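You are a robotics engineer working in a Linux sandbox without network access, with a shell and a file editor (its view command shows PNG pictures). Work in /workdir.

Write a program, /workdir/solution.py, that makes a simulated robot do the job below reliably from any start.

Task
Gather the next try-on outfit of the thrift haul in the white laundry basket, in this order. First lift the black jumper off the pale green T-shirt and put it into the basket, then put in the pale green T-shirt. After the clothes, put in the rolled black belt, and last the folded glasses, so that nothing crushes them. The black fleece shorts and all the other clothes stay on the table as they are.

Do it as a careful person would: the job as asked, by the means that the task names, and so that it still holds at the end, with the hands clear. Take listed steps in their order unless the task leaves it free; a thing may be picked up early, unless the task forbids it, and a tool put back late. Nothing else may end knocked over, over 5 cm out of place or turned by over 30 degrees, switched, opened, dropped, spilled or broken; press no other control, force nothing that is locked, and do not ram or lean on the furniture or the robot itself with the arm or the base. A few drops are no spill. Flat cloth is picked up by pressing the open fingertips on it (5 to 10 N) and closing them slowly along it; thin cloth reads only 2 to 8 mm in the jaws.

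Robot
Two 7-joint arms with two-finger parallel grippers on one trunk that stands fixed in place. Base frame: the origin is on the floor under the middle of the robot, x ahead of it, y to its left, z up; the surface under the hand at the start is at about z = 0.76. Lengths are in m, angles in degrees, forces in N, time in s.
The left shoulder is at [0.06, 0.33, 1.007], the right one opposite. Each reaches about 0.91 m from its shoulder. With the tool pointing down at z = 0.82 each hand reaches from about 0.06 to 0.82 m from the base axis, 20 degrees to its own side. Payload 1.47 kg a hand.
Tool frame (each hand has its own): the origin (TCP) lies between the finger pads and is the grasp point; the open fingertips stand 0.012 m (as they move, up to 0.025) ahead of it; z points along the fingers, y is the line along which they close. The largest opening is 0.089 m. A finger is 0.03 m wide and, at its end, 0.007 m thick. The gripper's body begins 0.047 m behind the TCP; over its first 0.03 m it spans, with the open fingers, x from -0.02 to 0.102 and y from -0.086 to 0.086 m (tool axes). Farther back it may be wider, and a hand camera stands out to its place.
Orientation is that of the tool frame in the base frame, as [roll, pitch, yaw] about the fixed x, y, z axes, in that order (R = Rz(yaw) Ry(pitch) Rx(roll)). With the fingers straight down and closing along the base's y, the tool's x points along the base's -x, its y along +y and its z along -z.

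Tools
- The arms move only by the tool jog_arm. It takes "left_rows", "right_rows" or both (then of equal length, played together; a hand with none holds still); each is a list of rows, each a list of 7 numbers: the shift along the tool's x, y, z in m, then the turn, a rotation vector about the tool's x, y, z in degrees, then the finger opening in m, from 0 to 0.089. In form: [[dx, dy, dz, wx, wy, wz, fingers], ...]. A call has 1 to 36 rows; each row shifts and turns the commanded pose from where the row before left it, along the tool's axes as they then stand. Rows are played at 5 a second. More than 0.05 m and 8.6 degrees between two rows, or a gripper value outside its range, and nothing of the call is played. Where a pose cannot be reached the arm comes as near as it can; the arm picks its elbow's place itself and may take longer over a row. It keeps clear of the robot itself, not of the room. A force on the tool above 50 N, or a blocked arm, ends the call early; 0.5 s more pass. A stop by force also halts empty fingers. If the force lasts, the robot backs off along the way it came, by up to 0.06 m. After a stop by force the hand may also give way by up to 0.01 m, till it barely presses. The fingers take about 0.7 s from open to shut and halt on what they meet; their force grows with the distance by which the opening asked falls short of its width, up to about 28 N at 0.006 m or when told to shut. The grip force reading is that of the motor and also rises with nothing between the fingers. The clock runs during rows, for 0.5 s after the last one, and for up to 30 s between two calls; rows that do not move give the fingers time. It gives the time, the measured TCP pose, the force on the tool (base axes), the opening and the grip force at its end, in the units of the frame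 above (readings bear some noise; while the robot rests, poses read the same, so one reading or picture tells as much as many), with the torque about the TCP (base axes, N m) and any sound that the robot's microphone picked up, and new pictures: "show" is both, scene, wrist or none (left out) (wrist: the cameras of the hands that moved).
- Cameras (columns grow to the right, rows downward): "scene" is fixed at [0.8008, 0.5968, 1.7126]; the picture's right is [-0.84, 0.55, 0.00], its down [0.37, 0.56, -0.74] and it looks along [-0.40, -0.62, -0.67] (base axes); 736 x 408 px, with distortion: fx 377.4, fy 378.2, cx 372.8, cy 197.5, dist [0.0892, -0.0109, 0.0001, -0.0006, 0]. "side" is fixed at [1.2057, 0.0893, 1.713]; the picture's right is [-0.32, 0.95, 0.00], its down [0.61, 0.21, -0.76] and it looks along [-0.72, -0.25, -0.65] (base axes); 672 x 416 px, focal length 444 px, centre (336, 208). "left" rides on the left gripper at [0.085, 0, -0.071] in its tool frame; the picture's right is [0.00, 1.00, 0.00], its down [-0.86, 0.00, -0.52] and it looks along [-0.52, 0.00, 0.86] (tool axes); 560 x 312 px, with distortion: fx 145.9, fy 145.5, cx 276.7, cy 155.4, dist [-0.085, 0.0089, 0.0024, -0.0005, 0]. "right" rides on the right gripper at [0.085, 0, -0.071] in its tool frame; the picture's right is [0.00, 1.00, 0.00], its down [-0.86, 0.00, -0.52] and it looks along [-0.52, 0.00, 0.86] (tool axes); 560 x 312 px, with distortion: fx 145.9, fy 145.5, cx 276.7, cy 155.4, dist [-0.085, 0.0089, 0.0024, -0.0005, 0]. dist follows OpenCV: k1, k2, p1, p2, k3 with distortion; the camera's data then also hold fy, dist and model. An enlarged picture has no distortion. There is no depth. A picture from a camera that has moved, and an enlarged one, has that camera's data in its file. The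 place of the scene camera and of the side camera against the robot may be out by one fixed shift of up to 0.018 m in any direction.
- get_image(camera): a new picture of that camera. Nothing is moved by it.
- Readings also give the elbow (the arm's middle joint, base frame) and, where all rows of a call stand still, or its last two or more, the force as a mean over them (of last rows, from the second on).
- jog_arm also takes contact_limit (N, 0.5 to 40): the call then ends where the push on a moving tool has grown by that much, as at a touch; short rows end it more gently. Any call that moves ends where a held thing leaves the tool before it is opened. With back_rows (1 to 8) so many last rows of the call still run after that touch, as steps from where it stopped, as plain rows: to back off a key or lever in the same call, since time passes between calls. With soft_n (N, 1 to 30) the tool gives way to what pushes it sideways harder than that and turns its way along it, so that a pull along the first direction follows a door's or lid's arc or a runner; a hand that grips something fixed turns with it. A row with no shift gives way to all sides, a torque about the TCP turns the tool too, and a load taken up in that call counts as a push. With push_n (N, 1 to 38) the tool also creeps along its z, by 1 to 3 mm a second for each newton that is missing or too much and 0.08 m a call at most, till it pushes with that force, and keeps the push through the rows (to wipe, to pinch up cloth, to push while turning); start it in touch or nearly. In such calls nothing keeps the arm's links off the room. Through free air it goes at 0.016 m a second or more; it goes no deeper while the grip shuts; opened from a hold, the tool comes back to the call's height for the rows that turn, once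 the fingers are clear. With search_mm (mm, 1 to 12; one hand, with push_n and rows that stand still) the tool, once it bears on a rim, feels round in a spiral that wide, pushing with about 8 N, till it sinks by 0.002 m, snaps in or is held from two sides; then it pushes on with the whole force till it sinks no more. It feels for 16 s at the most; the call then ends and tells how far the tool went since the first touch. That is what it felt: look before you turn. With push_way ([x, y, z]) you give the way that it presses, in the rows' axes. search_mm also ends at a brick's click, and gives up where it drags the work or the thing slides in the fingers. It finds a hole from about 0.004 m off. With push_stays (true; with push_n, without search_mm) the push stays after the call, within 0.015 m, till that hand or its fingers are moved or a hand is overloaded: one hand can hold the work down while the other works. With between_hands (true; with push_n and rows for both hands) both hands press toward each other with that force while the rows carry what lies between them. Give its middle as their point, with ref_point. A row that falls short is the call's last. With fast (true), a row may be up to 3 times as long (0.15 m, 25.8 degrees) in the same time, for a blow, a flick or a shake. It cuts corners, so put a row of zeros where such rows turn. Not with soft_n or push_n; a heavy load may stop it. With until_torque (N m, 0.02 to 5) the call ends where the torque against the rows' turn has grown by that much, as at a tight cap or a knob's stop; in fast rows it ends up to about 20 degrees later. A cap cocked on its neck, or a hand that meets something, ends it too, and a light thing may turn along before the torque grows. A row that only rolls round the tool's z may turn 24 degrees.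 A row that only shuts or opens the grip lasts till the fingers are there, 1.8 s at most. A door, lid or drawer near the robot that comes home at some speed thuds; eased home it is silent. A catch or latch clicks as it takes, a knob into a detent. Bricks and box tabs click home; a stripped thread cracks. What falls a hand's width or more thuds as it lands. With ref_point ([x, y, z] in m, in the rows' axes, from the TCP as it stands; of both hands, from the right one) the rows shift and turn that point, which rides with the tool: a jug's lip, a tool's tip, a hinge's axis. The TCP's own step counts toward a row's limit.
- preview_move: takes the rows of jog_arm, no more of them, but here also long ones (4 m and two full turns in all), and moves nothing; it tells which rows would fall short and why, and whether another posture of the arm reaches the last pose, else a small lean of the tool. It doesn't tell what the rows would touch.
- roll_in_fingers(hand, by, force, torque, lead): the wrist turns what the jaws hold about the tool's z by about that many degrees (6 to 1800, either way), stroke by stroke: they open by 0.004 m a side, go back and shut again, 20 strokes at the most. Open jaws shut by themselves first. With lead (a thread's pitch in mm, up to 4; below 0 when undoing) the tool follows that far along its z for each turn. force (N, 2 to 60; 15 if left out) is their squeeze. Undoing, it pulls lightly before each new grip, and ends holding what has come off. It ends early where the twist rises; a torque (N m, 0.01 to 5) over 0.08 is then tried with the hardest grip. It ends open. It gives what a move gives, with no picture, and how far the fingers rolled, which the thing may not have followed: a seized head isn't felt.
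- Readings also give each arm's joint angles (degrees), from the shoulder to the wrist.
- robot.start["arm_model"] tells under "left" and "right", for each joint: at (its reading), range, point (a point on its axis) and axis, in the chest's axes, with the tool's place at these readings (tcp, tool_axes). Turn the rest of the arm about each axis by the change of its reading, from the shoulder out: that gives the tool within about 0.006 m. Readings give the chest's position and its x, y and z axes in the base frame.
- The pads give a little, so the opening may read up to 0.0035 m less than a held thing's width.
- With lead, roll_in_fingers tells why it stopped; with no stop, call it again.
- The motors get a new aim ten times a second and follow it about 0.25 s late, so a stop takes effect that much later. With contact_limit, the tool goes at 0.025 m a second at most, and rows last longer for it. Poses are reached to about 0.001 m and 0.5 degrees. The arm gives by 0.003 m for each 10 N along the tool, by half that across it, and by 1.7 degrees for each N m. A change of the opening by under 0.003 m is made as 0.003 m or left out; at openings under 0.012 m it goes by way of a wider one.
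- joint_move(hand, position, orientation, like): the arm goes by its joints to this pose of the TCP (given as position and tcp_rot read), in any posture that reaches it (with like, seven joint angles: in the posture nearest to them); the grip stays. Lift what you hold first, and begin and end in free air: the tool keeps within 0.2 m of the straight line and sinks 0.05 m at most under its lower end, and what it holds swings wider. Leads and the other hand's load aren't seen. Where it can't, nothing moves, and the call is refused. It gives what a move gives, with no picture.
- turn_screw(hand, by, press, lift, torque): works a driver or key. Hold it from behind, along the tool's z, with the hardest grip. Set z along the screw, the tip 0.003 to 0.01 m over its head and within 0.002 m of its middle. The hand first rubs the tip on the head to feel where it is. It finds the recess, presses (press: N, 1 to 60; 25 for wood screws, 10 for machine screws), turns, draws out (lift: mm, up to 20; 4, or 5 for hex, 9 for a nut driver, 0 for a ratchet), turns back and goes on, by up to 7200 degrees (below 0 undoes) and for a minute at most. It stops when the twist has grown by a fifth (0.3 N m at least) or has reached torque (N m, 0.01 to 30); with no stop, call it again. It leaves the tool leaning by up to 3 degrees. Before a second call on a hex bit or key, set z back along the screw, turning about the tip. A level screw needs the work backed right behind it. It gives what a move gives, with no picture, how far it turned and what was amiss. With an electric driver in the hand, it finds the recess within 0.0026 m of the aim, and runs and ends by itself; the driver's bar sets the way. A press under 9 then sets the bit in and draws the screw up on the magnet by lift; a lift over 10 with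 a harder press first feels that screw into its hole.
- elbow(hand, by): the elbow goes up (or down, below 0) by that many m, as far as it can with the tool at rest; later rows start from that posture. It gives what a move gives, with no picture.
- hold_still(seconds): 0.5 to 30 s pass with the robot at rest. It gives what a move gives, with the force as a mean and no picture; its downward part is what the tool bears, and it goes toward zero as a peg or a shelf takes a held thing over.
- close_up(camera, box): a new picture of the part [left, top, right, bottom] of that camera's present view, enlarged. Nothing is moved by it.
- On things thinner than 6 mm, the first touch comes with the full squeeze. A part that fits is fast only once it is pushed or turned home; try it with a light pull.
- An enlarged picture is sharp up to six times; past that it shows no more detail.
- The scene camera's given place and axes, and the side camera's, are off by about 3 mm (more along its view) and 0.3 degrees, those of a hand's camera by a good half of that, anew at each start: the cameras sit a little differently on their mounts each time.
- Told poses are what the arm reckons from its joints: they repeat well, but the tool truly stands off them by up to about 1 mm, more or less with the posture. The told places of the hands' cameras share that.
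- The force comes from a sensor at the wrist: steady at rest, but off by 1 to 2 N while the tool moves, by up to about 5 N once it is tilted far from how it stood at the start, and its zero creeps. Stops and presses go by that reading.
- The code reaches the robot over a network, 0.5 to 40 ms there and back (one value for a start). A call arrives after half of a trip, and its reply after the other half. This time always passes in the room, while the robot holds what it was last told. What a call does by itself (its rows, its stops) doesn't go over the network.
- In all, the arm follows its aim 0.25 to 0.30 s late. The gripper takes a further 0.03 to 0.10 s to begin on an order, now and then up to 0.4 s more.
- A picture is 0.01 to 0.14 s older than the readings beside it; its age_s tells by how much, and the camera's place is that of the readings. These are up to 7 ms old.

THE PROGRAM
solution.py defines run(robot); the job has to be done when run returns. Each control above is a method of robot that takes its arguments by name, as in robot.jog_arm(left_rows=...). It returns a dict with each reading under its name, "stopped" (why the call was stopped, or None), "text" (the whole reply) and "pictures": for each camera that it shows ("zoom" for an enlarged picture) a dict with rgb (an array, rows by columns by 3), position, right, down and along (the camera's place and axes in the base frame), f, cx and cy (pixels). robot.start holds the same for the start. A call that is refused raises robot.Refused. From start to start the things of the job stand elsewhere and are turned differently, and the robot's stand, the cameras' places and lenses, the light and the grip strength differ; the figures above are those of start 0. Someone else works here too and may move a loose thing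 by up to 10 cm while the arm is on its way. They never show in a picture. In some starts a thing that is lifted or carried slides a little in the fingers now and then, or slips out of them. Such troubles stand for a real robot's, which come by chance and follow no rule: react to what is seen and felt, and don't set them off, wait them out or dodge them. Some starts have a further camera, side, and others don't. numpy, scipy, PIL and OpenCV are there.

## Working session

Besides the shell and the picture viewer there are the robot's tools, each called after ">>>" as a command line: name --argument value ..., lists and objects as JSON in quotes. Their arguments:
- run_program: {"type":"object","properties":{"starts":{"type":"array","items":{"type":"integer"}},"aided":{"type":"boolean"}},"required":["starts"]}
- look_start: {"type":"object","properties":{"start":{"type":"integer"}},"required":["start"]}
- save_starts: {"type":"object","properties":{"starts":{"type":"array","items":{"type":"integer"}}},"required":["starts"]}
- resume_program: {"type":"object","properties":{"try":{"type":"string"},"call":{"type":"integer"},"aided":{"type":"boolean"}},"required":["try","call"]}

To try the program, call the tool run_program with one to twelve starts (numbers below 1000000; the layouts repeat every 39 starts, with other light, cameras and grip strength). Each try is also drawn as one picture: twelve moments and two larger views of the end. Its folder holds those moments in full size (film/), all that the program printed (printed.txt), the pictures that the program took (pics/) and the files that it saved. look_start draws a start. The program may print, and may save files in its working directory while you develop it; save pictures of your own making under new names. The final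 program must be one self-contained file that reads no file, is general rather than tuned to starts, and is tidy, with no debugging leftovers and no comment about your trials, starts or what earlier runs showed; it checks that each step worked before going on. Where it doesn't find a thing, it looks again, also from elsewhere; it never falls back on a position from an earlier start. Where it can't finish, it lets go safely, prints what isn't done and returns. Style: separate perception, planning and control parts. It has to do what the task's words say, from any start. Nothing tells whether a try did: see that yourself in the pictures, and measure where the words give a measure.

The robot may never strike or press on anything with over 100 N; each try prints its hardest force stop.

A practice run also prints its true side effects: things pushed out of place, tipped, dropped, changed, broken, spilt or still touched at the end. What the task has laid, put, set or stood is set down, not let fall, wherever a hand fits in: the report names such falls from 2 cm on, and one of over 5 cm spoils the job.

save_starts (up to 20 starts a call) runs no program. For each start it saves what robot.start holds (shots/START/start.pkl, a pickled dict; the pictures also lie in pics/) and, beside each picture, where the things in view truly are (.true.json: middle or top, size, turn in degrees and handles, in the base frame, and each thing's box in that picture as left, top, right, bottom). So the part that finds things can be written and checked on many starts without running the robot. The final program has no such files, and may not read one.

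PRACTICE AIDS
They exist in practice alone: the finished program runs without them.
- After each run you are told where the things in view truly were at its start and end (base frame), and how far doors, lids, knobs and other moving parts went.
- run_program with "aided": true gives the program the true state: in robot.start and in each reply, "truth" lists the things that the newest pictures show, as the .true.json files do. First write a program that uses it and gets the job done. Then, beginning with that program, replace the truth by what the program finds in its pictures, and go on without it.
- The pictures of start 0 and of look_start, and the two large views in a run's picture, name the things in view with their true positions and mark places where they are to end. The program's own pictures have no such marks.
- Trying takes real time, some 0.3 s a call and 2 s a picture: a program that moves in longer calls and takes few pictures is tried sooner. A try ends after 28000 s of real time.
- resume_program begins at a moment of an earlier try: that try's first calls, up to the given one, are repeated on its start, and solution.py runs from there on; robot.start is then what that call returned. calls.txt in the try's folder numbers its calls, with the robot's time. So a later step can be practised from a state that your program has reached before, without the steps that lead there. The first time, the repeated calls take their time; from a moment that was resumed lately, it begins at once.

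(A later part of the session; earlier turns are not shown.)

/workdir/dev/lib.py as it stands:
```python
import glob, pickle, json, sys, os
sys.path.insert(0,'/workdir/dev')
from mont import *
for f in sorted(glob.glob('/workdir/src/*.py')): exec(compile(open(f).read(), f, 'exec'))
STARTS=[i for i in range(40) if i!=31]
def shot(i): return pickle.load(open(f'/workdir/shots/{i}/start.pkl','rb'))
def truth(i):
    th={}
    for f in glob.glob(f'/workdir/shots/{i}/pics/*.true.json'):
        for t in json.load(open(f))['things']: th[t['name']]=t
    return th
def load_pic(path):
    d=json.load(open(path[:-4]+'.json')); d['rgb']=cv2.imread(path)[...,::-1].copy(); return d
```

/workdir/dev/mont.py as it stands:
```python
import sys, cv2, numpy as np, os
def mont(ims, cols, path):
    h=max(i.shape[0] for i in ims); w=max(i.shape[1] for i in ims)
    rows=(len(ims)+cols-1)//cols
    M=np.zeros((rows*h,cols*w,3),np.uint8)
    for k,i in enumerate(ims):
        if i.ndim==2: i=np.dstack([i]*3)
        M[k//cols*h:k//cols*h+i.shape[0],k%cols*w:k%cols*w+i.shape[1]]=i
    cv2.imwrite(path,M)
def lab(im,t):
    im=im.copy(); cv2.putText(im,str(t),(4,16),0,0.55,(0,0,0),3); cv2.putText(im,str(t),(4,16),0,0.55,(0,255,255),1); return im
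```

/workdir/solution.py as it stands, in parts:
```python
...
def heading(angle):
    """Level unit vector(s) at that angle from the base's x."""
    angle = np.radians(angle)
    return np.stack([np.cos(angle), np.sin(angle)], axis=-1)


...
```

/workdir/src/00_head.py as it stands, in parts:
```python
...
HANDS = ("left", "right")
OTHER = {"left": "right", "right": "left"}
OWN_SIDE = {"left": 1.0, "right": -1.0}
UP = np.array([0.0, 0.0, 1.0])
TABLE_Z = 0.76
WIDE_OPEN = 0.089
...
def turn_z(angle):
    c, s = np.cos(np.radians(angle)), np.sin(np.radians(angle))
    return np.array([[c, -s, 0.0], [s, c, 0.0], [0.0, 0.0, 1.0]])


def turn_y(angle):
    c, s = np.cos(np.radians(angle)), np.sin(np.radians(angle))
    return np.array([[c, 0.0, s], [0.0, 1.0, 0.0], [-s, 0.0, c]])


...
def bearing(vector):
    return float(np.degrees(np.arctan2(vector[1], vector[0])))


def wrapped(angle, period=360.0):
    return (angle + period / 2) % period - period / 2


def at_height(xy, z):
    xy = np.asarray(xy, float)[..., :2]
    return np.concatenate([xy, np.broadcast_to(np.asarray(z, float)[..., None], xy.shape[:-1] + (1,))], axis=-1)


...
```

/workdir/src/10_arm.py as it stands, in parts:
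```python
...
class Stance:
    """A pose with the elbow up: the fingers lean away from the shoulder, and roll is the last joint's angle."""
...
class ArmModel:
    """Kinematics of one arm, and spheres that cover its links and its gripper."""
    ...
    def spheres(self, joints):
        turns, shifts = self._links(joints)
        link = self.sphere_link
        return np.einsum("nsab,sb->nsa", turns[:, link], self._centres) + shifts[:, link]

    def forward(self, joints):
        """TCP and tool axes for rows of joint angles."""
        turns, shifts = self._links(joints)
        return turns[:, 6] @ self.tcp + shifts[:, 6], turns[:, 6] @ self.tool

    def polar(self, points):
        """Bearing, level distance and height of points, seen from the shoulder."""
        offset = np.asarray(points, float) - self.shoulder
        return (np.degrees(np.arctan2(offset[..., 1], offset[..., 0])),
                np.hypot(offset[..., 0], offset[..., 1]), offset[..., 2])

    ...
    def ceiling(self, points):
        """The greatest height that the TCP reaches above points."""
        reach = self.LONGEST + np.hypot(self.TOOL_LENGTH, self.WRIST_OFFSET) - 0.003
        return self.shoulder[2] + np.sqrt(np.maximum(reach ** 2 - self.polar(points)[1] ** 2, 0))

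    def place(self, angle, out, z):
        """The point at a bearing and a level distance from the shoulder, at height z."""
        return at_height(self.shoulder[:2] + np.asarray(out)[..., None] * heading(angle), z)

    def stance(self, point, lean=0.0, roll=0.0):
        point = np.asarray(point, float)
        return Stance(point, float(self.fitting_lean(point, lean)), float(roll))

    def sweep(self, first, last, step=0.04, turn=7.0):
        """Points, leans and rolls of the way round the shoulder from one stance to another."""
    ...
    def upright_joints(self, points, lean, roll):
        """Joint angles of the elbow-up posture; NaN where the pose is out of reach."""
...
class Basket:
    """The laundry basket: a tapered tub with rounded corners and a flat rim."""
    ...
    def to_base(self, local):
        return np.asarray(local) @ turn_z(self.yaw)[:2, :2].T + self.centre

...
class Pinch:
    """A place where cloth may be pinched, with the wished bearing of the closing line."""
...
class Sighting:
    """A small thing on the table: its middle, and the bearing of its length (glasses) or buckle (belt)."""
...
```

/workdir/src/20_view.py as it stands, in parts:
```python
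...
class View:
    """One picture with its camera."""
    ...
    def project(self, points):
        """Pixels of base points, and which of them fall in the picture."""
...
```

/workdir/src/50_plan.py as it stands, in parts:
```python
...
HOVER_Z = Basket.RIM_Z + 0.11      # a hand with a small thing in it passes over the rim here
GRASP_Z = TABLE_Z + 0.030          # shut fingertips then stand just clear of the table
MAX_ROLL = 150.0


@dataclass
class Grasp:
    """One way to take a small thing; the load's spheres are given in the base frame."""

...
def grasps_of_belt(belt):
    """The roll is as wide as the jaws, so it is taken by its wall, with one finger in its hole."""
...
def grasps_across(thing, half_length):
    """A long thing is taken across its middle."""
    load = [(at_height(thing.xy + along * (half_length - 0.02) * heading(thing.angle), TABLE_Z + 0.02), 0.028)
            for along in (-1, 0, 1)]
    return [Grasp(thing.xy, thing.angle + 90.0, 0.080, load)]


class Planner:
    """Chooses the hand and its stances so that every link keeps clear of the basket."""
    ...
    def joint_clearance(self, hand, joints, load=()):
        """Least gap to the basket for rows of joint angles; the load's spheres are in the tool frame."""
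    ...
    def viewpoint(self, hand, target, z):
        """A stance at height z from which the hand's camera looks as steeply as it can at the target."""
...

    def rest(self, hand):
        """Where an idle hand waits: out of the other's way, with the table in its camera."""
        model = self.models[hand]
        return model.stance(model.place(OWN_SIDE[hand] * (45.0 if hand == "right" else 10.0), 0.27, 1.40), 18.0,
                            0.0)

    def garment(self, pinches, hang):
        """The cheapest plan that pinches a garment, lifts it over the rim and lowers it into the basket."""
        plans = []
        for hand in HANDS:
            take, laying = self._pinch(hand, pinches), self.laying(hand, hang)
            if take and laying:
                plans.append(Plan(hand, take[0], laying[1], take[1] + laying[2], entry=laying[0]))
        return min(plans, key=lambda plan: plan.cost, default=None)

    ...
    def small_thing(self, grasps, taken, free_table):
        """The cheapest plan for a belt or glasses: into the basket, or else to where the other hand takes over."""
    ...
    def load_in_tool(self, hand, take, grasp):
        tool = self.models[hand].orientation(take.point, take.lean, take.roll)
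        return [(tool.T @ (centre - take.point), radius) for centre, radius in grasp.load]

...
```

```bash
cd /workdir; cat > src/60_control.py <<'E'


# ---------------------------------------------------------------------------
# Control
# ---------------------------------------------------------------------------

class Trouble(Exception):
    """A step did not work; the job looks again and tries anew."""


class Slipped(Trouble):
    """What the hand held is no longer in it."""


class Rig:
    """The link to the robot: its newest readings and its cameras."""

    def __init__(self, robot):
        self.robot = robot
        self.reading = robot.start
        self.fixed_cameras = [name for name in ("scene", "side") if name in robot.start["pictures"]]

    def act(self, tool, **arguments):
        self.reading = getattr(self.robot, tool)(**arguments)
        return self.reading["stopped"]

    def picture(self, camera):
        return self.robot.get_image(camera=camera)["pictures"][camera]

    def close_up(self, camera, box):
        return self.robot.close_up(camera=camera, box=[int(edge) for edge in box])["pictures"]["zoom"]


class Arm:
    """Moves one arm through stances and works its gripper."""

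    def __init__(self, rig, model):
        self.rig, self.model, self.hand = rig, model, model.hand
        self.opening = WIDE_OPEN
        self.empty_below = None       # while holding: the width under which the jaws count as empty
        self.stance = Stance(self.point, 0.0, self.joints[6])

    def _read(self, name):
        return np.array(self.rig.reading[f"{self.hand}_{name}"])

    @property
    def point(self):
        return self._read("position")

    @property
    def tool(self):
        return Rotation.from_euler("xyz", self._read("tcp_rot"), degrees=True).as_matrix()

    @property
    def joints(self):
        return self._read("joint angles")

    @property
    def width(self):
        return float(self._read("opening"))

    @property
    def lift_force(self):
        return float(self._read("wrist_force")[2])

    def _check_hold(self):
        if self.empty_below is not None and self.width < self.empty_below:
            self.empty_below = None
            raise Slipped(f"the {self.hand} hand is empty")

    def _play(self, rows, **options):
        """Plays rows; tells why they were stopped, if they were."""
        stopped = None
        for part in np.array_split(np.asarray(rows, float), -(-len(rows) // 36)):
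            stopped = self.rig.act("jog_arm", **{f"{self.hand}_rows": part.tolist()}, **options)
            if stopped:
                break
        return stopped

    def _rows(self, stances, step, turn):
        point, tool, first, rows = self.point, self.tool, self.stance, []
        for last in stances:
            for aim, lean, roll in zip(*self.model.sweep(first, last, step, turn)):
                aim_tool = self.model.orientation(aim, lean, roll)
                rotation = Rotation.from_matrix(tool.T @ aim_tool).as_rotvec(degrees=True)
                parts = int(max(np.linalg.norm(aim - point) / 0.049, np.linalg.norm(rotation) / 8.5)) + 1
                shift = (aim - point) / parts
                for _ in range(parts):
                    rows.append([*(tool.T @ shift), *(rotation / parts), self.opening])
                    tool = tool @ Rotation.from_rotvec(rotation / parts, degrees=True).as_matrix()
                point = aim
            first = last
        return rows

    def _note_stance(self):
        """Takes the stance from the readings, after a move that did not end where it was aimed."""
        level = turn_z(-self.model.polar(self.point)[0]) @ self.tool
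        lean = np.degrees(np.arctan2(level[0, 2], -level[2, 2]))
        closing = (turn_y(lean) @ level)[:, 1]
        roll = OWN_SIDE[self.hand] * (bearing(closing) - 90.0) - 180.0
        self.stance = Stance(self.point, float(lean), float(self.joints[6] + wrapped(roll - self.joints[6])))

    def glide(self, *stances, step=0.04, turn=7.0):
        """Goes through the stances on ways round the shoulder."""
        stopped = self._play(self._rows(stances, step, turn))
        self._arrive(stances[-1], stopped)

    def _arrive(self, stance, stopped):
        missed = np.linalg.norm(self.point - stance.point) > 0.025
        self.stance = stance
        if stopped or missed:
            self._note_stance()
            self.rig.act("hold_still", seconds=0.5)
        self._check_hold()
        if missed:
            raise Trouble(f"the {self.hand} hand did not get where it was sent ({stopped or 'it fell short'})")

    def swing_to_joints(self, joints):
        """Goes by the joints through free air; tells whether the robot accepted that."""
        tcp, tool = self.model.forward(joints)
        try:
            stopped = self.rig.act("joint_move", hand=self.hand, position=tcp[0].tolist(), like=list(map(float, joints)),
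                                   orientation=Rotation.from_matrix(tool[0]).as_euler("xyz", degrees=True).tolist())
        except self.rig.robot.Refused:
            return False
        self._note_stance()
        self._arrive(Stance(tcp[0], self.stance.lean, self.stance.roll), stopped)
        return True

    def swing(self, stance):
        joints = self.model.upright_joints(stance.point, stance.lean, stance.roll)
        if np.isnan(joints).any() or not self.swing_to_joints(joints):
            return False
        self.stance = stance
        return True

    def straighten(self):
        """Brings the elbow back up where gliding has let it drift aside."""
        if np.abs(self.joints[[2, 4]]).max() > 12 and not self.swing(self.stance):
            self.rig.act("elbow", hand=self.hand, by=0.2)

    def rise(self, z, step=0.04):
        self.glide(self.model.stance(at_height(self.stance.point, z), self.stance.lean, self.stance.roll), step=step)

    def feel_down(self, z, force):
        """Sinks straight down to height z at most; tells whether it met that force on the way."""
        drop = self.point[2] - z
        count = max(1, int(np.ceil(drop / 0.005)))
        row = [*(self.tool.T @ (-UP * drop / count)), 0.0, 0.0, 0.0, self.opening]
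        stopped = self._play([row] * count, contact_limit=force)
        self.stance = Stance(self.point, self.stance.lean, self.stance.roll)
        self._check_hold()
        return bool(stopped)

    def set_jaws(self, opening, rows=1):
        openings = np.linspace(min(self.width, WIDE_OPEN), opening, rows + 1)[1:].clip(0, WIDE_OPEN)
        self.opening, self.empty_below = opening, None
        self._play([[0.0] * 6 + [each] for each in openings])

    def grip(self, least, most):
        """Shuts the jaws on a thing and checks that they hold something of a fitting width."""
        self.set_jaws(0.0, rows=2)
        self._hold(least, most)

    def pinch_cloth(self, force):
        """Presses the open fingertips on cloth and draws them together along it."""
        openings = [WIDE_OPEN] * 4 + list(np.linspace(0.08, 0.0, 9)) + [0.0]
        self.opening = 0.0
        self._play([[0.0] * 6 + [each] for each in openings], push_n=force, push_way=(self.tool.T @ -UP).tolist())
        self.stance = Stance(self.point, self.stance.lean, self.stance.roll)
        self._hold(0.0012, 0.045)

    def _hold(self, least, most):
        if not least < self.width < most:
            raise Trouble(f"the {self.hand} jaws shut to {self.width:.3f} m")
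        self.empty_below = least
E
cat > src/70_job.py <<'E'


# ---------------------------------------------------------------------------
# The job
# ---------------------------------------------------------------------------

class Job:
    def __init__(self, robot):
        self.rig = Rig(robot)
        self.models = {hand: ArmModel(hand, robot.start) for hand in HANDS}
        self.arms = {hand: Arm(self.rig, self.models[hand]) for hand in HANDS}
        self.planner = Planner(self.models)
        self.taken = []

    # -- travelling ---------------------------------------------------------

    def clear_rim(self, arm):
        if arm.point[2] < HOVER_Z - 0.01:
            arm.rise(HOVER_Z)

    def travel(self, arm, stance, load=()):
        """Rises over the rim, then goes over to a stance that is itself above the rim."""
        self.clear_rim(arm)
        goal = arm.model.upright_joints(stance.point, stance.lean, stance.roll)
        if np.abs(goal - arm.joints).max() < 1.5:
            return
        way = np.linspace(arm.joints, goal, 25)
        if self.planner.joint_clearance(arm.hand, way, load).min() < Planner.MARGIN or not arm.swing(stance):
            arm.glide(stance)
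            arm.straighten()

    def rest(self, hand):
        arm = self.arms[hand]
        self.clear_rim(arm)
        if np.abs(arm.joints - REST_JOINTS[hand]).max() > 8 and not arm.swing_to_joints(REST_JOINTS[hand]):
            arm.glide(arm.model.stance(arm.model.forward(REST_JOINTS[hand])[0][0], 20.0, 0.0))

    def take_turn(self, hand):
        """Sends the other hand out of the way and gives the one whose turn it is."""
        self.rest(OTHER[hand])
        return self.arms[hand]

    # -- clothes ------------------------------------------------------------

    def carry_garment(self, plan, garment):
        arm, model = self.take_turn(plan.hand), self.models[plan.hand]
        take = plan.take
        self.travel(arm, model.stance(at_height(take.point, HOVER_Z), take.lean, take.roll))
        arm.glide(Stance(take.point + 0.06 * UP, take.lean, take.roll))
        if not arm.feel_down(TABLE_Z + 0.004, 3.0):
            raise Trouble("the fingertips felt nothing")
        arm.pinch_cloth(garment.press)
        self.note('pinched', arm)
        off_table = min(TABLE_Z + garment.hang + 0.05, model.ceiling(arm.point))
        arm.rise(arm.point[2] + 0.12, step=0.02)
        arm.glide(model.stance(at_height(arm.point, off_table), take.lean, take.roll), step=0.03)
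        self.note('lifted', arm)
        angle, out, _ = model.polar(arm.point)
        entry = plan.entry
        aloft = model.stance(model.place(angle, min(out, model.polar(entry.point)[1]), entry.point[2]), 0.0, 0.0)
        arm.glide(aloft, step=0.03)
        self.watch_basket(OTHER[plan.hand])
        arm.glide(entry, step=0.03)
        self.note('entry', arm)
        put = plan.put
        arm.glide(model.stance(at_height(put.point, HOVER_Z + 0.04), put.lean, put.roll), step=0.03)
        arm.straighten()
        arm.glide(Stance(at_height(put.point, 0.95), put.lean, put.roll), step=0.03)
        self.note('low', arm)
        arm.feel_down(put.point[2], 4.0)
        self.note('down', arm)
        arm.set_jaws(WIDE_OPEN)
        self.clear_rim(arm)
        self.note('free', arm)

    # -- belt and glasses ---------------------------------------------------

    def carry_small(self, plan, kind):
        arm, model = self.take_turn(plan.hand), self.models[plan.hand]
        take, put = plan.take, plan.put
        load = self.planner.load_in_tool(plan.hand, take, plan.grasp)
        self.travel(arm, model.stance(at_height(take.point, HOVER_Z), take.lean, take.roll))
        arm.glide(model.stance(at_height(take.point, 0.92), take.lean, take.roll))
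        self.last_look(arm, take.point)
        arm.opening = plan.grasp.opening
        arm.glide(Stance(at_height(take.point, TABLE_Z + 0.075), take.lean, take.roll), step=0.03)
        if arm.feel_down(GRASP_Z, 4.0):
            self.note('touched', arm)
        arm.grip(*kind.width)
        self.note('gripped', arm)
        arm.rise(arm.point[2] + 0.05, step=0.015)
        self.note('up', arm)
        self.rig.picture(arm.hand)
        self.travel(arm, model.stance(at_height(put.point, HOVER_Z), put.lean, put.roll), load)
        self.note('over', arm)
        self.rig.picture(arm.hand)
        arm.glide(Stance(at_height(put.point, 0.95 if plan.into_basket else GRASP_Z + 0.025), put.lean, put.roll), step=0.03)
        arm.feel_down(TABLE_Z + 0.015, 2.5)
        self.note('down', arm)
        arm.set_jaws(plan.grasp.opening - 0.005, rows=2)
        arm.rise(arm.point[2] + 0.06, step=0.015)
        self.note('free', arm)
        self.rig.picture(arm.hand)
        self.clear_rim(arm)
        arm.opening = WIDE_OPEN
        if plan.into_basket:
            self.taken.append(put.point[:2])
E
python3 - <<'E'
s=open('/workdir/src/50_plan.py').read()
a=s.index("    def rest(self"); b=s.index("    def garment(")
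s=s[:a]+s[b:]
s=s.replace("MAX_ROLL = 150.0\n","""MAX_ROLL = 150.0
REST_JOINTS = {                    # an idle arm waits on its own side, with the basket in its camera
    "left": np.array([-20.0, -15.0, -35.0, 62.0, -8.0, 125.0, -20.0]),
    "right": np.array([0.0, -15.0, -55.0, 62.0, -12.0, 120.0, -20.0]),
}
""")
open('/workdir/src/50_plan.py','w').write(s)
E
cat > /tmp/o.py <<'E'
exec(open('/workdir/dev/lib.py').read())
np.set_printoptions(precision=2,suppress=True,linewidth=200)
s=shot(0); M={h:ArmModel(h,s) for h in HANDS}
def cam(m,q):
    t,R=m.forward(q); t,R=t[0],R[0]
    d=dict(s['pictures']['left']); d.update(position=t+R@[.085,0,-.071],right=R@[0,1,0],down=R@[-.857,0,-.515],along=R@[-.515,0,.857]); return View(d),t
def free(px,ok): 
    u=np.abs(px[:,0]-277); v=px[:,1]
    return ok&((v<178)|(u>95+ (v-178)*1.3))
rng=np.random.default_rng(0)
for h in HANDS:
    pts=[]
    for i in (STARTS if h=='right' else [1,2,3,5,8,9,26,28,37,38,14,19]):
        b=truth(i)['laundry basket']
        if h=='right' and b['centre'][1]<-.5: continue
        B=Basket(np.array(b['centre'][:2]),b['yaw']); pts+=list(at_height(B.to_base(np.array([(x,y) for x in(-.27,0,.27) for y in (-.18,.18)])),1.03))
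    pts=np.array(pts); best=[]
    for k in range(6000):
        q=np.array([0 if h=='right' else -25,rng.uniform(-22,-5),rng.uniform(-75,-25),rng.uniform(45,80),rng.uniform(-60,60),rng.uniform(80,160),rng.uniform(-100,100)]).round()
        v,t=cam(M[h],q); S=M[h].spheres(q)[0]; hand=S[M[h].sphere_link>=5]
        if t[2]<1.3 or (hand[:,1]*OWN_SIDE[h]).min()<0.47 or hand[:,0].max()>0.30 or S[:,0].min()<-.1: continue
        px,ok=v.project(pts); best.append((free(px,ok).mean()-abs(q[6])*.0005-abs(q[4])*.0005-abs(q[5]-115)*.0005,q.tolist(),t.round(2).tolist()))
    best.sort(reverse=True); print(h,*best[:4],sep='\n')
E
python3 /tmp/o.py
```

```text
left
(np.float64(0.9770000000000001), [-25.0, -15.0, -29.0, 68.0, 15.0, 129.0, -17.0], [0.24, 0.54, 1.33])
(np.float64(0.9755000000000001), [-25.0, -17.0, -32.0, 65.0, 17.0, 114.0, -31.0], [0.26, 0.59, 1.38])
(np.float64(0.9680000000000001), [-25.0, -13.0, -46.0, 68.0, 27.0, 148.0, -4.0], [0.16, 0.51, 1.32])
(np.float64(0.9675), [-25.0, -12.0, -35.0, 63.0, 21.0, 131.0, -28.0], [0.24, 0.55, 1.34])
right
(np.float64(0.9327380952380953), [0.0, -15.0, -74.0, 66.0, 22.0, 127.0, 91.0], [0.17, -0.64, 1.31])
(np.float64(0.9289285714285714), [0.0, -20.0, -74.0, 73.0, 30.0, 124.0, 46.0], [0.18, -0.63, 1.31])
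(np.float64(0.9256190476190476), [0.0, -19.0, -63.0, 51.0, 2.0, 121.0, -36.0], [0.12, -0.66, 1.38])
(np.float64(0.9086666666666667), [0.0, -16.0, -62.0, 49.0, 18.0, 146.0, 67.0], [0.14, -0.53, 1.37])
```

```bash
cd /workdir; sed -i 's/\[-20.0, -15.0, -35.0, 62.0, -8.0, 125.0, -20.0\]/[-25.0, -15.0, -29.0, 68.0, 15.0, 129.0, -17.0]/; s/\[0.0, -15.0, -55.0, 62.0, -12.0, 120.0, -20.0\]/[0.0, -19.0, -63.0, 55.0, 2.0, 121.0, -36.0]/' src/50_plan.py
cat > dev/spy.py <<'E'


import json
class Spy:
    """dev only: logs every call, with the truth where given"""
    def __init__(self, robot):
        self._r = robot; self.start = robot.start; self.Refused = robot.Refused; self.n = 0
        self.truth = {t['name']: t for t in robot.start.get('truth', [])}
        self.f = open('calls.jsonl', 'w'); self.logf = open('log.txt', 'w')
    def log(self, *a): print(self.n, *a, file=self.logf, flush=True)
    def __getattr__(self, name):
        def call(**k):
            self.n += 1
            try: r = getattr(self._r, name)(**k)
            except self.Refused as e:
                self.log('REFUSED', name, str(e)[:200]); raise
            for t in r.get('truth', []): self.truth[t['name']] = t
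            d = {a: b for a, b in r.items() if a not in ('pictures', 'text')}
            d.update(n=self.n, tool=name, args={a: b for a, b in k.items() if 'rows' not in a})
            print(json.dumps(d, default=lambda o: np.asarray(o).tolist()), file=self.f, flush=True)
            if r.get('stopped') and 'changed by as much' not in r['stopped']: self.log('STOPPED', r['stopped'])
            for a in r:
                if 'reach' in a or 'sound' in a or 'short' in a: self.log('NOTE', a, r[a])
            return r
        return call
E
cat > dev/aided.py <<'E'


@dataclass
class Kind:
    name: str
    hang: float = 0
    press: float = 0
    width: tuple = ()

class AJob(Job):
    def note(self, tag, arm):
        self.rig.robot.log(tag, arm.hand, 't', self.rig.reading['clock'], arm.point.round(3).tolist(), 'lean %.0f roll %.0f' % (arm.stance.lean, arm.stance.roll), 'w', arm.width, 'F', arm.lift_force, 'g', float(arm._read('grasp_force')), 'sw', arm.joints[[2, 4]].tolist())
        if tag in ('entry', 'down'): self.rig.picture('scene')
    def T(self, n): return self.rig.robot.truth[n]
    def watch_basket(self, hand):
        self.rig.picture(hand); self.rig.picture('scene'); self.setb()
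    def setb(self):
        b = self.T('laundry basket'); self.planner.basket = Basket(np.array(b['centre'][:2]), b['yaw'])
    def zoom(self, hand, p, half):
        m = self.arms[hand]; R = m.tool; d = dict(self.rig.robot.start['pictures'][hand])
        d.update(position=m.point + R @ [.085, 0, -.071], right=R @ [0, 1, 0], down=R @ [-.857, 0, -.515], along=R @ [-.515, 0, .857])
        v = View(d); c = v.project(p)[0]; w = max(47, half * v.focal[0] / ((p - v.position) @ v.axes[2])); h = w * 312 / 560
        c = np.clip(c, [w, h], [560 - w, 312 - h])
        self.rig.close_up(hand, [c[0] - w, c[1] - h, c[0] + w, c[1] + h])
    def last_look(self, arm, p):
        self.zoom(arm.hand, p, 0.17)
    def look(self, hand, p, z, half):
        self.travel(self.arms[hand], self.planner.viewpoint(hand, p, z)); self.rig.picture(hand)
        if half: self.zoom(hand, p, half)
    def run(self):
        self.setb(); log = self.rig.robot.log
        mid = lambda: at_height(self.planner.basket.centre, 0.95)
        self.look('right', mid(), 1.38, 0); self.rest('right')
        c0 = np.array(self.T('black jumper')['centre'])
        self.look('left', c0 - [.12, 0, 0], 1.32, 0.55)
        for kind, z, off in [(Kind('black jumper', .55, 9.0), .80, (-.01, .02)), (Kind('pale green T-shirt', .45, 8.0), .775, (0, 0))]:
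            c = np.array(self.T(kind.name)['centre'][:2]) + off
            pins = [Pinch(at_height(c + (dx, dy), z), 90., (np.hypot(dx, dy) / .06) ** 2) for dx in (-.08, -.04, 0) for dy in (-.06, -.03, 0)]
            plan = self.planner.garment(pins, kind.hang); log(kind.name, plan)
            self.carry_garment(plan, kind)
            self.look(plan.hand, mid(), 1.36, 0); self.setb(); log(self.T(kind.name))
            if plan.hand == 'right': self.rest('right')
            self.look('left', c0 - [.12, 0, 0], 1.30, 0.5)
        free = np.mgrid[-.2:.02:.02, -.12:.15:.02].reshape(2, -1).T + c0[:2]
        for kind in [Kind('rolled belt', width=(.012, .035)), Kind('folded glasses', width=(.003, .06))]:
            for k in range(3):
                self.rig.picture('left'); self.rig.picture('scene')
                t = self.T(kind.name); c = np.array(t['centre'][:2])
                g = grasps_of_belt(Sighting(c - 0.02 * heading(t['yaw']), t['yaw'])) if 'belt' in kind.name else grasps_across(Sighting(c, t['yaw']), .07)
                plan = self.planner.small_thing(g, self.taken, free); log(kind.name, t, plan.hand, plan.take, plan.put, plan.into_basket)
                try: self.carry_small(plan, kind)
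                except Trouble as e:
                    log('TROUBLE', e); a = self.arms[plan.hand]; a.set_jaws(WIDE_OPEN); self.clear_rim(a); self.rig.picture(plan.hand); continue
                log(self.T(kind.name))
                if plan.into_basket: break
        self.look(plan.hand, mid(), 1.3, 0.5)

def run(robot):
    job = AJob(Spy(robot))
    try: job.run()
    except Trouble as e:
        print('TROUBLE', e); job.rig.picture('scene'); job.rig.picture('left'); job.rig.picture('right')
E
cat src/*.py dev/spy.py dev/aided.py > solution.py; python3 -c "import solution"
```

```text
(no output)
```

>>> run_program --starts '[0,38,22,17]' --aided true

```text
start 0: the program ran to its end; ended at 168 s after 110 calls; force stops 0; side effects: none; picture: runs/007_start0/film.png
truly, at the start (base frame, m): black jumper middle [0.657, 0.122, 0.787], its own corners (two of the hem, then the upper outer ends) [[0.67, 0.183, 0.787], [0.651, 0.198, 0.788], [0.475, 0.215, 0.775], [0.867, 0.196, 0.767]], the middle of its top edge [0.676, 0.229, 0.789], 37% lying open; laundry basket middle [0.44, -0.367, 0.895], turned 105.0 degrees; pale green T-shirt middle [0.609, 0.18, 0.769], its own corners (two of the hem, then the upper outer ends) [[0.762, 0.118, 0.762], [0.766, 0.123, 0.763], [0.708, 0.113, 0.764], [0.705, 0.111, 0.766]], the middle of its top edge [0.725, 0.322, 0.781], 33% lying open; rolled belt middle [0.33, 0.101, 0.779], turned 90.0 degrees; folded glasses middle [0.373, 0.366, 0.781], turned 166.0 degrees
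truly, at the end (base frame, m): black jumper middle [0.415, -0.329, 0.798], its own corners (two of the hem, then the upper outer ends) [[0.472, -0.309, 0.789], [0.474, -0.293, 0.783], [0.427, -0.189, 0.766], [0.536, -0.41, 0.766]], the middle of its top edge [0.508, -0.289, 0.77], 24% lying open; laundry basket middle [0.44, -0.367, 0.895], turned 105.0 degrees; pale green T-shirt middle [0.404, -0.269, 0.848], its own corners (two of the hem, then the upper outer ends) [[0.301, -0.248, 0.813], [0.436, -0.24, 0.81], [0.409, -0.429, 0.886], [0.382, -0.429, 0.889]], the middle of its top edge [0.468, -0.428, 0.862], 26% lying open; rolled belt middle [0.328, 0.012, 0.779], turned 89.0 degrees; folded glasses middle [0.379, -0.305, 0.892], turned 96.0 degrees

start 38: the program ran to its end; ended at 213 s after 133 calls; force stops 0; side effects: none; picture: runs/007_start38/film.png
truly, at the start (base frame, m): black jumper middle [0.807, 0.072, 0.787], its own corners (two of the hem, then the upper outer ends) [[0.82, 0.134, 0.787], [0.801, 0.149, 0.788], [0.625, 0.165, 0.775], [1.017, 0.146, 0.767]], the middle of its top edge [0.826, 0.179, 0.789], 37% lying open; laundry basket middle [0.736, -0.414, 0.895], turned -3.0 degrees; pale green T-shirt middle [0.759, 0.131, 0.769], its own corners (two of the hem, then the upper outer ends) [[0.912, 0.068, 0.762], [0.916, 0.073, 0.763], [0.858, 0.063, 0.764], [0.855, 0.061, 0.766]], the middle of its top edge [0.875, 0.272, 0.781], 33% lying open; rolled belt middle [0.472, -0.011, 0.779], turned -176.0 degrees; folded glasses middle [0.488, 0.306, 0.781], turned -54.0 degrees
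truly, at the end (base frame, m): black jumper middle [0.721, -0.431, 0.795], its own corners (two of the hem, then the upper outer ends) [[0.798, -0.345, 0.767], [0.594, -0.432, 0.77], [0.722, -0.295, 0.773], [0.857, -0.482, 0.788]], the middle of its top edge [0.772, -0.452, 0.831], 23% lying open; laundry basket middle [0.736, -0.414, 0.895], turned -3.0 degrees; pale green T-shirt middle [0.675, -0.379, 0.848], its own corners (two of the hem, then the upper outer ends) [[0.625, -0.32, 0.766], [0.533, -0.407, 0.782], [0.685, -0.474, 0.865], [0.803, -0.485, 0.852]], the middle of its top edge [0.811, -0.447, 0.837], 26% lying open; rolled belt middle [0.479, -0.009, 0.779], turned -178.0 degrees; folded glasses middle [0.775, -0.433, 0.896], turned -15.0 degrees

start 22: the program ran to its end; ended at 196 s after 131 calls; force stops 0; side effects: none; picture: runs/007_start22/film.png
truly, at the start (base frame, m): black jumper middle [0.657, 0.172, 0.787], its own corners (two of the hem, then the upper outer ends) [[0.67, 0.233, 0.787], [0.651, 0.248, 0.788], [0.475, 0.265, 0.775], [0.867, 0.246, 0.767]], the middle of its top edge [0.676, 0.279, 0.789], 37% lying open; laundry basket middle [0.425, -0.425, 0.895], turned -99.0 degrees; pale green T-shirt middle [0.609, 0.23, 0.769], its own corners (two of the hem, then the upper outer ends) [[0.762, 0.168, 0.762], [0.766, 0.173, 0.763], [0.708, 0.163, 0.764], [0.705, 0.161, 0.766]], the middle of its top edge [0.725, 0.372, 0.781], 33% lying open; rolled belt middle [0.395, -0.019, 0.779], turned -88.0 degrees; folded glasses middle [0.468, 0.428, 0.781], turned 10.0 degrees
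truly, at the end (base frame, m): black jumper middle [0.421, -0.314, 0.808], its own corners (two of the hem, then the upper outer ends) [[0.473, -0.295, 0.808], [0.461, -0.292, 0.813], [0.435, -0.213, 0.766], [0.537, -0.4, 0.767]], the middle of its top edge [0.499, -0.282, 0.781], 19% lying open; laundry basket middle [0.425, -0.425, 0.895], turned -99.0 degrees; pale green T-shirt middle [0.432, -0.28, 0.88], its own corners (two of the hem, then the upper outer ends) [[0.332, -0.208, 0.821], [0.373, -0.22, 0.869], [0.425, -0.436, 0.87], [0.422, -0.432, 0.872]], the middle of its top edge [0.528, -0.389, 0.81], 23% lying open; rolled belt middle [0.32, 0.046, 0.779], turned -97.0 degrees; folded glasses middle [0.417, -0.493, 0.785], turned -26.0 degrees

start 17: the program ran to its end; ended at 169 s after 110 calls; force stops 0; side effects: none; picture: runs/007_start17/film.png
truly, at the start (base frame, m): black jumper middle [0.607, 0.172, 0.787], its own corners (two of the hem, then the upper outer ends) [[0.62, 0.233, 0.787], [0.601, 0.248, 0.788], [0.425, 0.265, 0.775], [0.817, 0.245, 0.767]], the middle of its top edge [0.626, 0.279, 0.789], 37% lying open; laundry basket middle [0.438, -0.268, 0.895], turned -173.0 degrees; pale green T-shirt middle [0.559, 0.23, 0.769], its own corners (two of the hem, then the upper outer ends) [[0.712, 0.168, 0.762], [0.716, 0.172, 0.763], [0.658, 0.163, 0.764], [0.655, 0.16, 0.766]], the middle of its top edge [0.675, 0.372, 0.781], 33% lying open; rolled belt middle [0.293, 0.15, 0.779], turned 86.0 degrees; folded glasses middle [0.253, 0.354, 0.781], turned -116.0 degrees
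truly, at the end (base frame, m): black jumper middle [0.419, -0.264, 0.801], its own corners (two of the hem, then the upper outer ends) [[0.47, -0.244, 0.79], [0.469, -0.241, 0.794], [0.42, -0.135, 0.766], [0.552, -0.332, 0.766]], the middle of its top edge [0.504, -0.226, 0.769], 22% lying open; laundry basket middle [0.438, -0.268, 0.895], turned -173.0 degrees; pale green T-shirt middle [0.445, -0.216, 0.86], its own corners (two of the hem, then the upper outer ends) [[0.273, -0.15, 0.817], [0.431, -0.204, 0.861], [0.428, -0.345, 0.848], [0.433, -0.368, 0.869]], the middle of its top edge [0.523, -0.342, 0.821], 22% lying open; rolled belt middle [0.272, 0.105, 0.779], turned 89.0 degrees; folded glasses middle [0.296, -0.286, 0.818], turned 161.0 degrees
```

```bash
cd /workdir && ls . src dev runs && wc -l src/*.py dev/*.py
```

```text
.:
dev
out
pics
runs
shots
solution.py
src
start0

dev:
aided.py
base.py
ids.py
lib.py
m.py
mont.py
plan_test.py
spy.py

runs:
003_start0
004_start0
005_start0
005_start27
005_start3
005_start5
005_start8
005_start9
006_start1
006_start26
006_start7
006_start8
007_start0
007_start17
007_start22
007_start38

src:
00_head.py
10_arm.py
20_view.py
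50_plan.py
60_control.py
70_job.py
   57 src/00_head.py
  211 src/10_arm.py
   31 src/20_view.py
  260 src/50_plan.py
  176 src/60_control.py
  107 src/70_job.py
   62 dev/aided.py
   65 dev/base.py
    2 dev/ids.py
   13 dev/lib.py
   11 dev/m.py
   11 dev/mont.py
   17 dev/plan_test.py
   25 dev/spy.py
 1048 total
```

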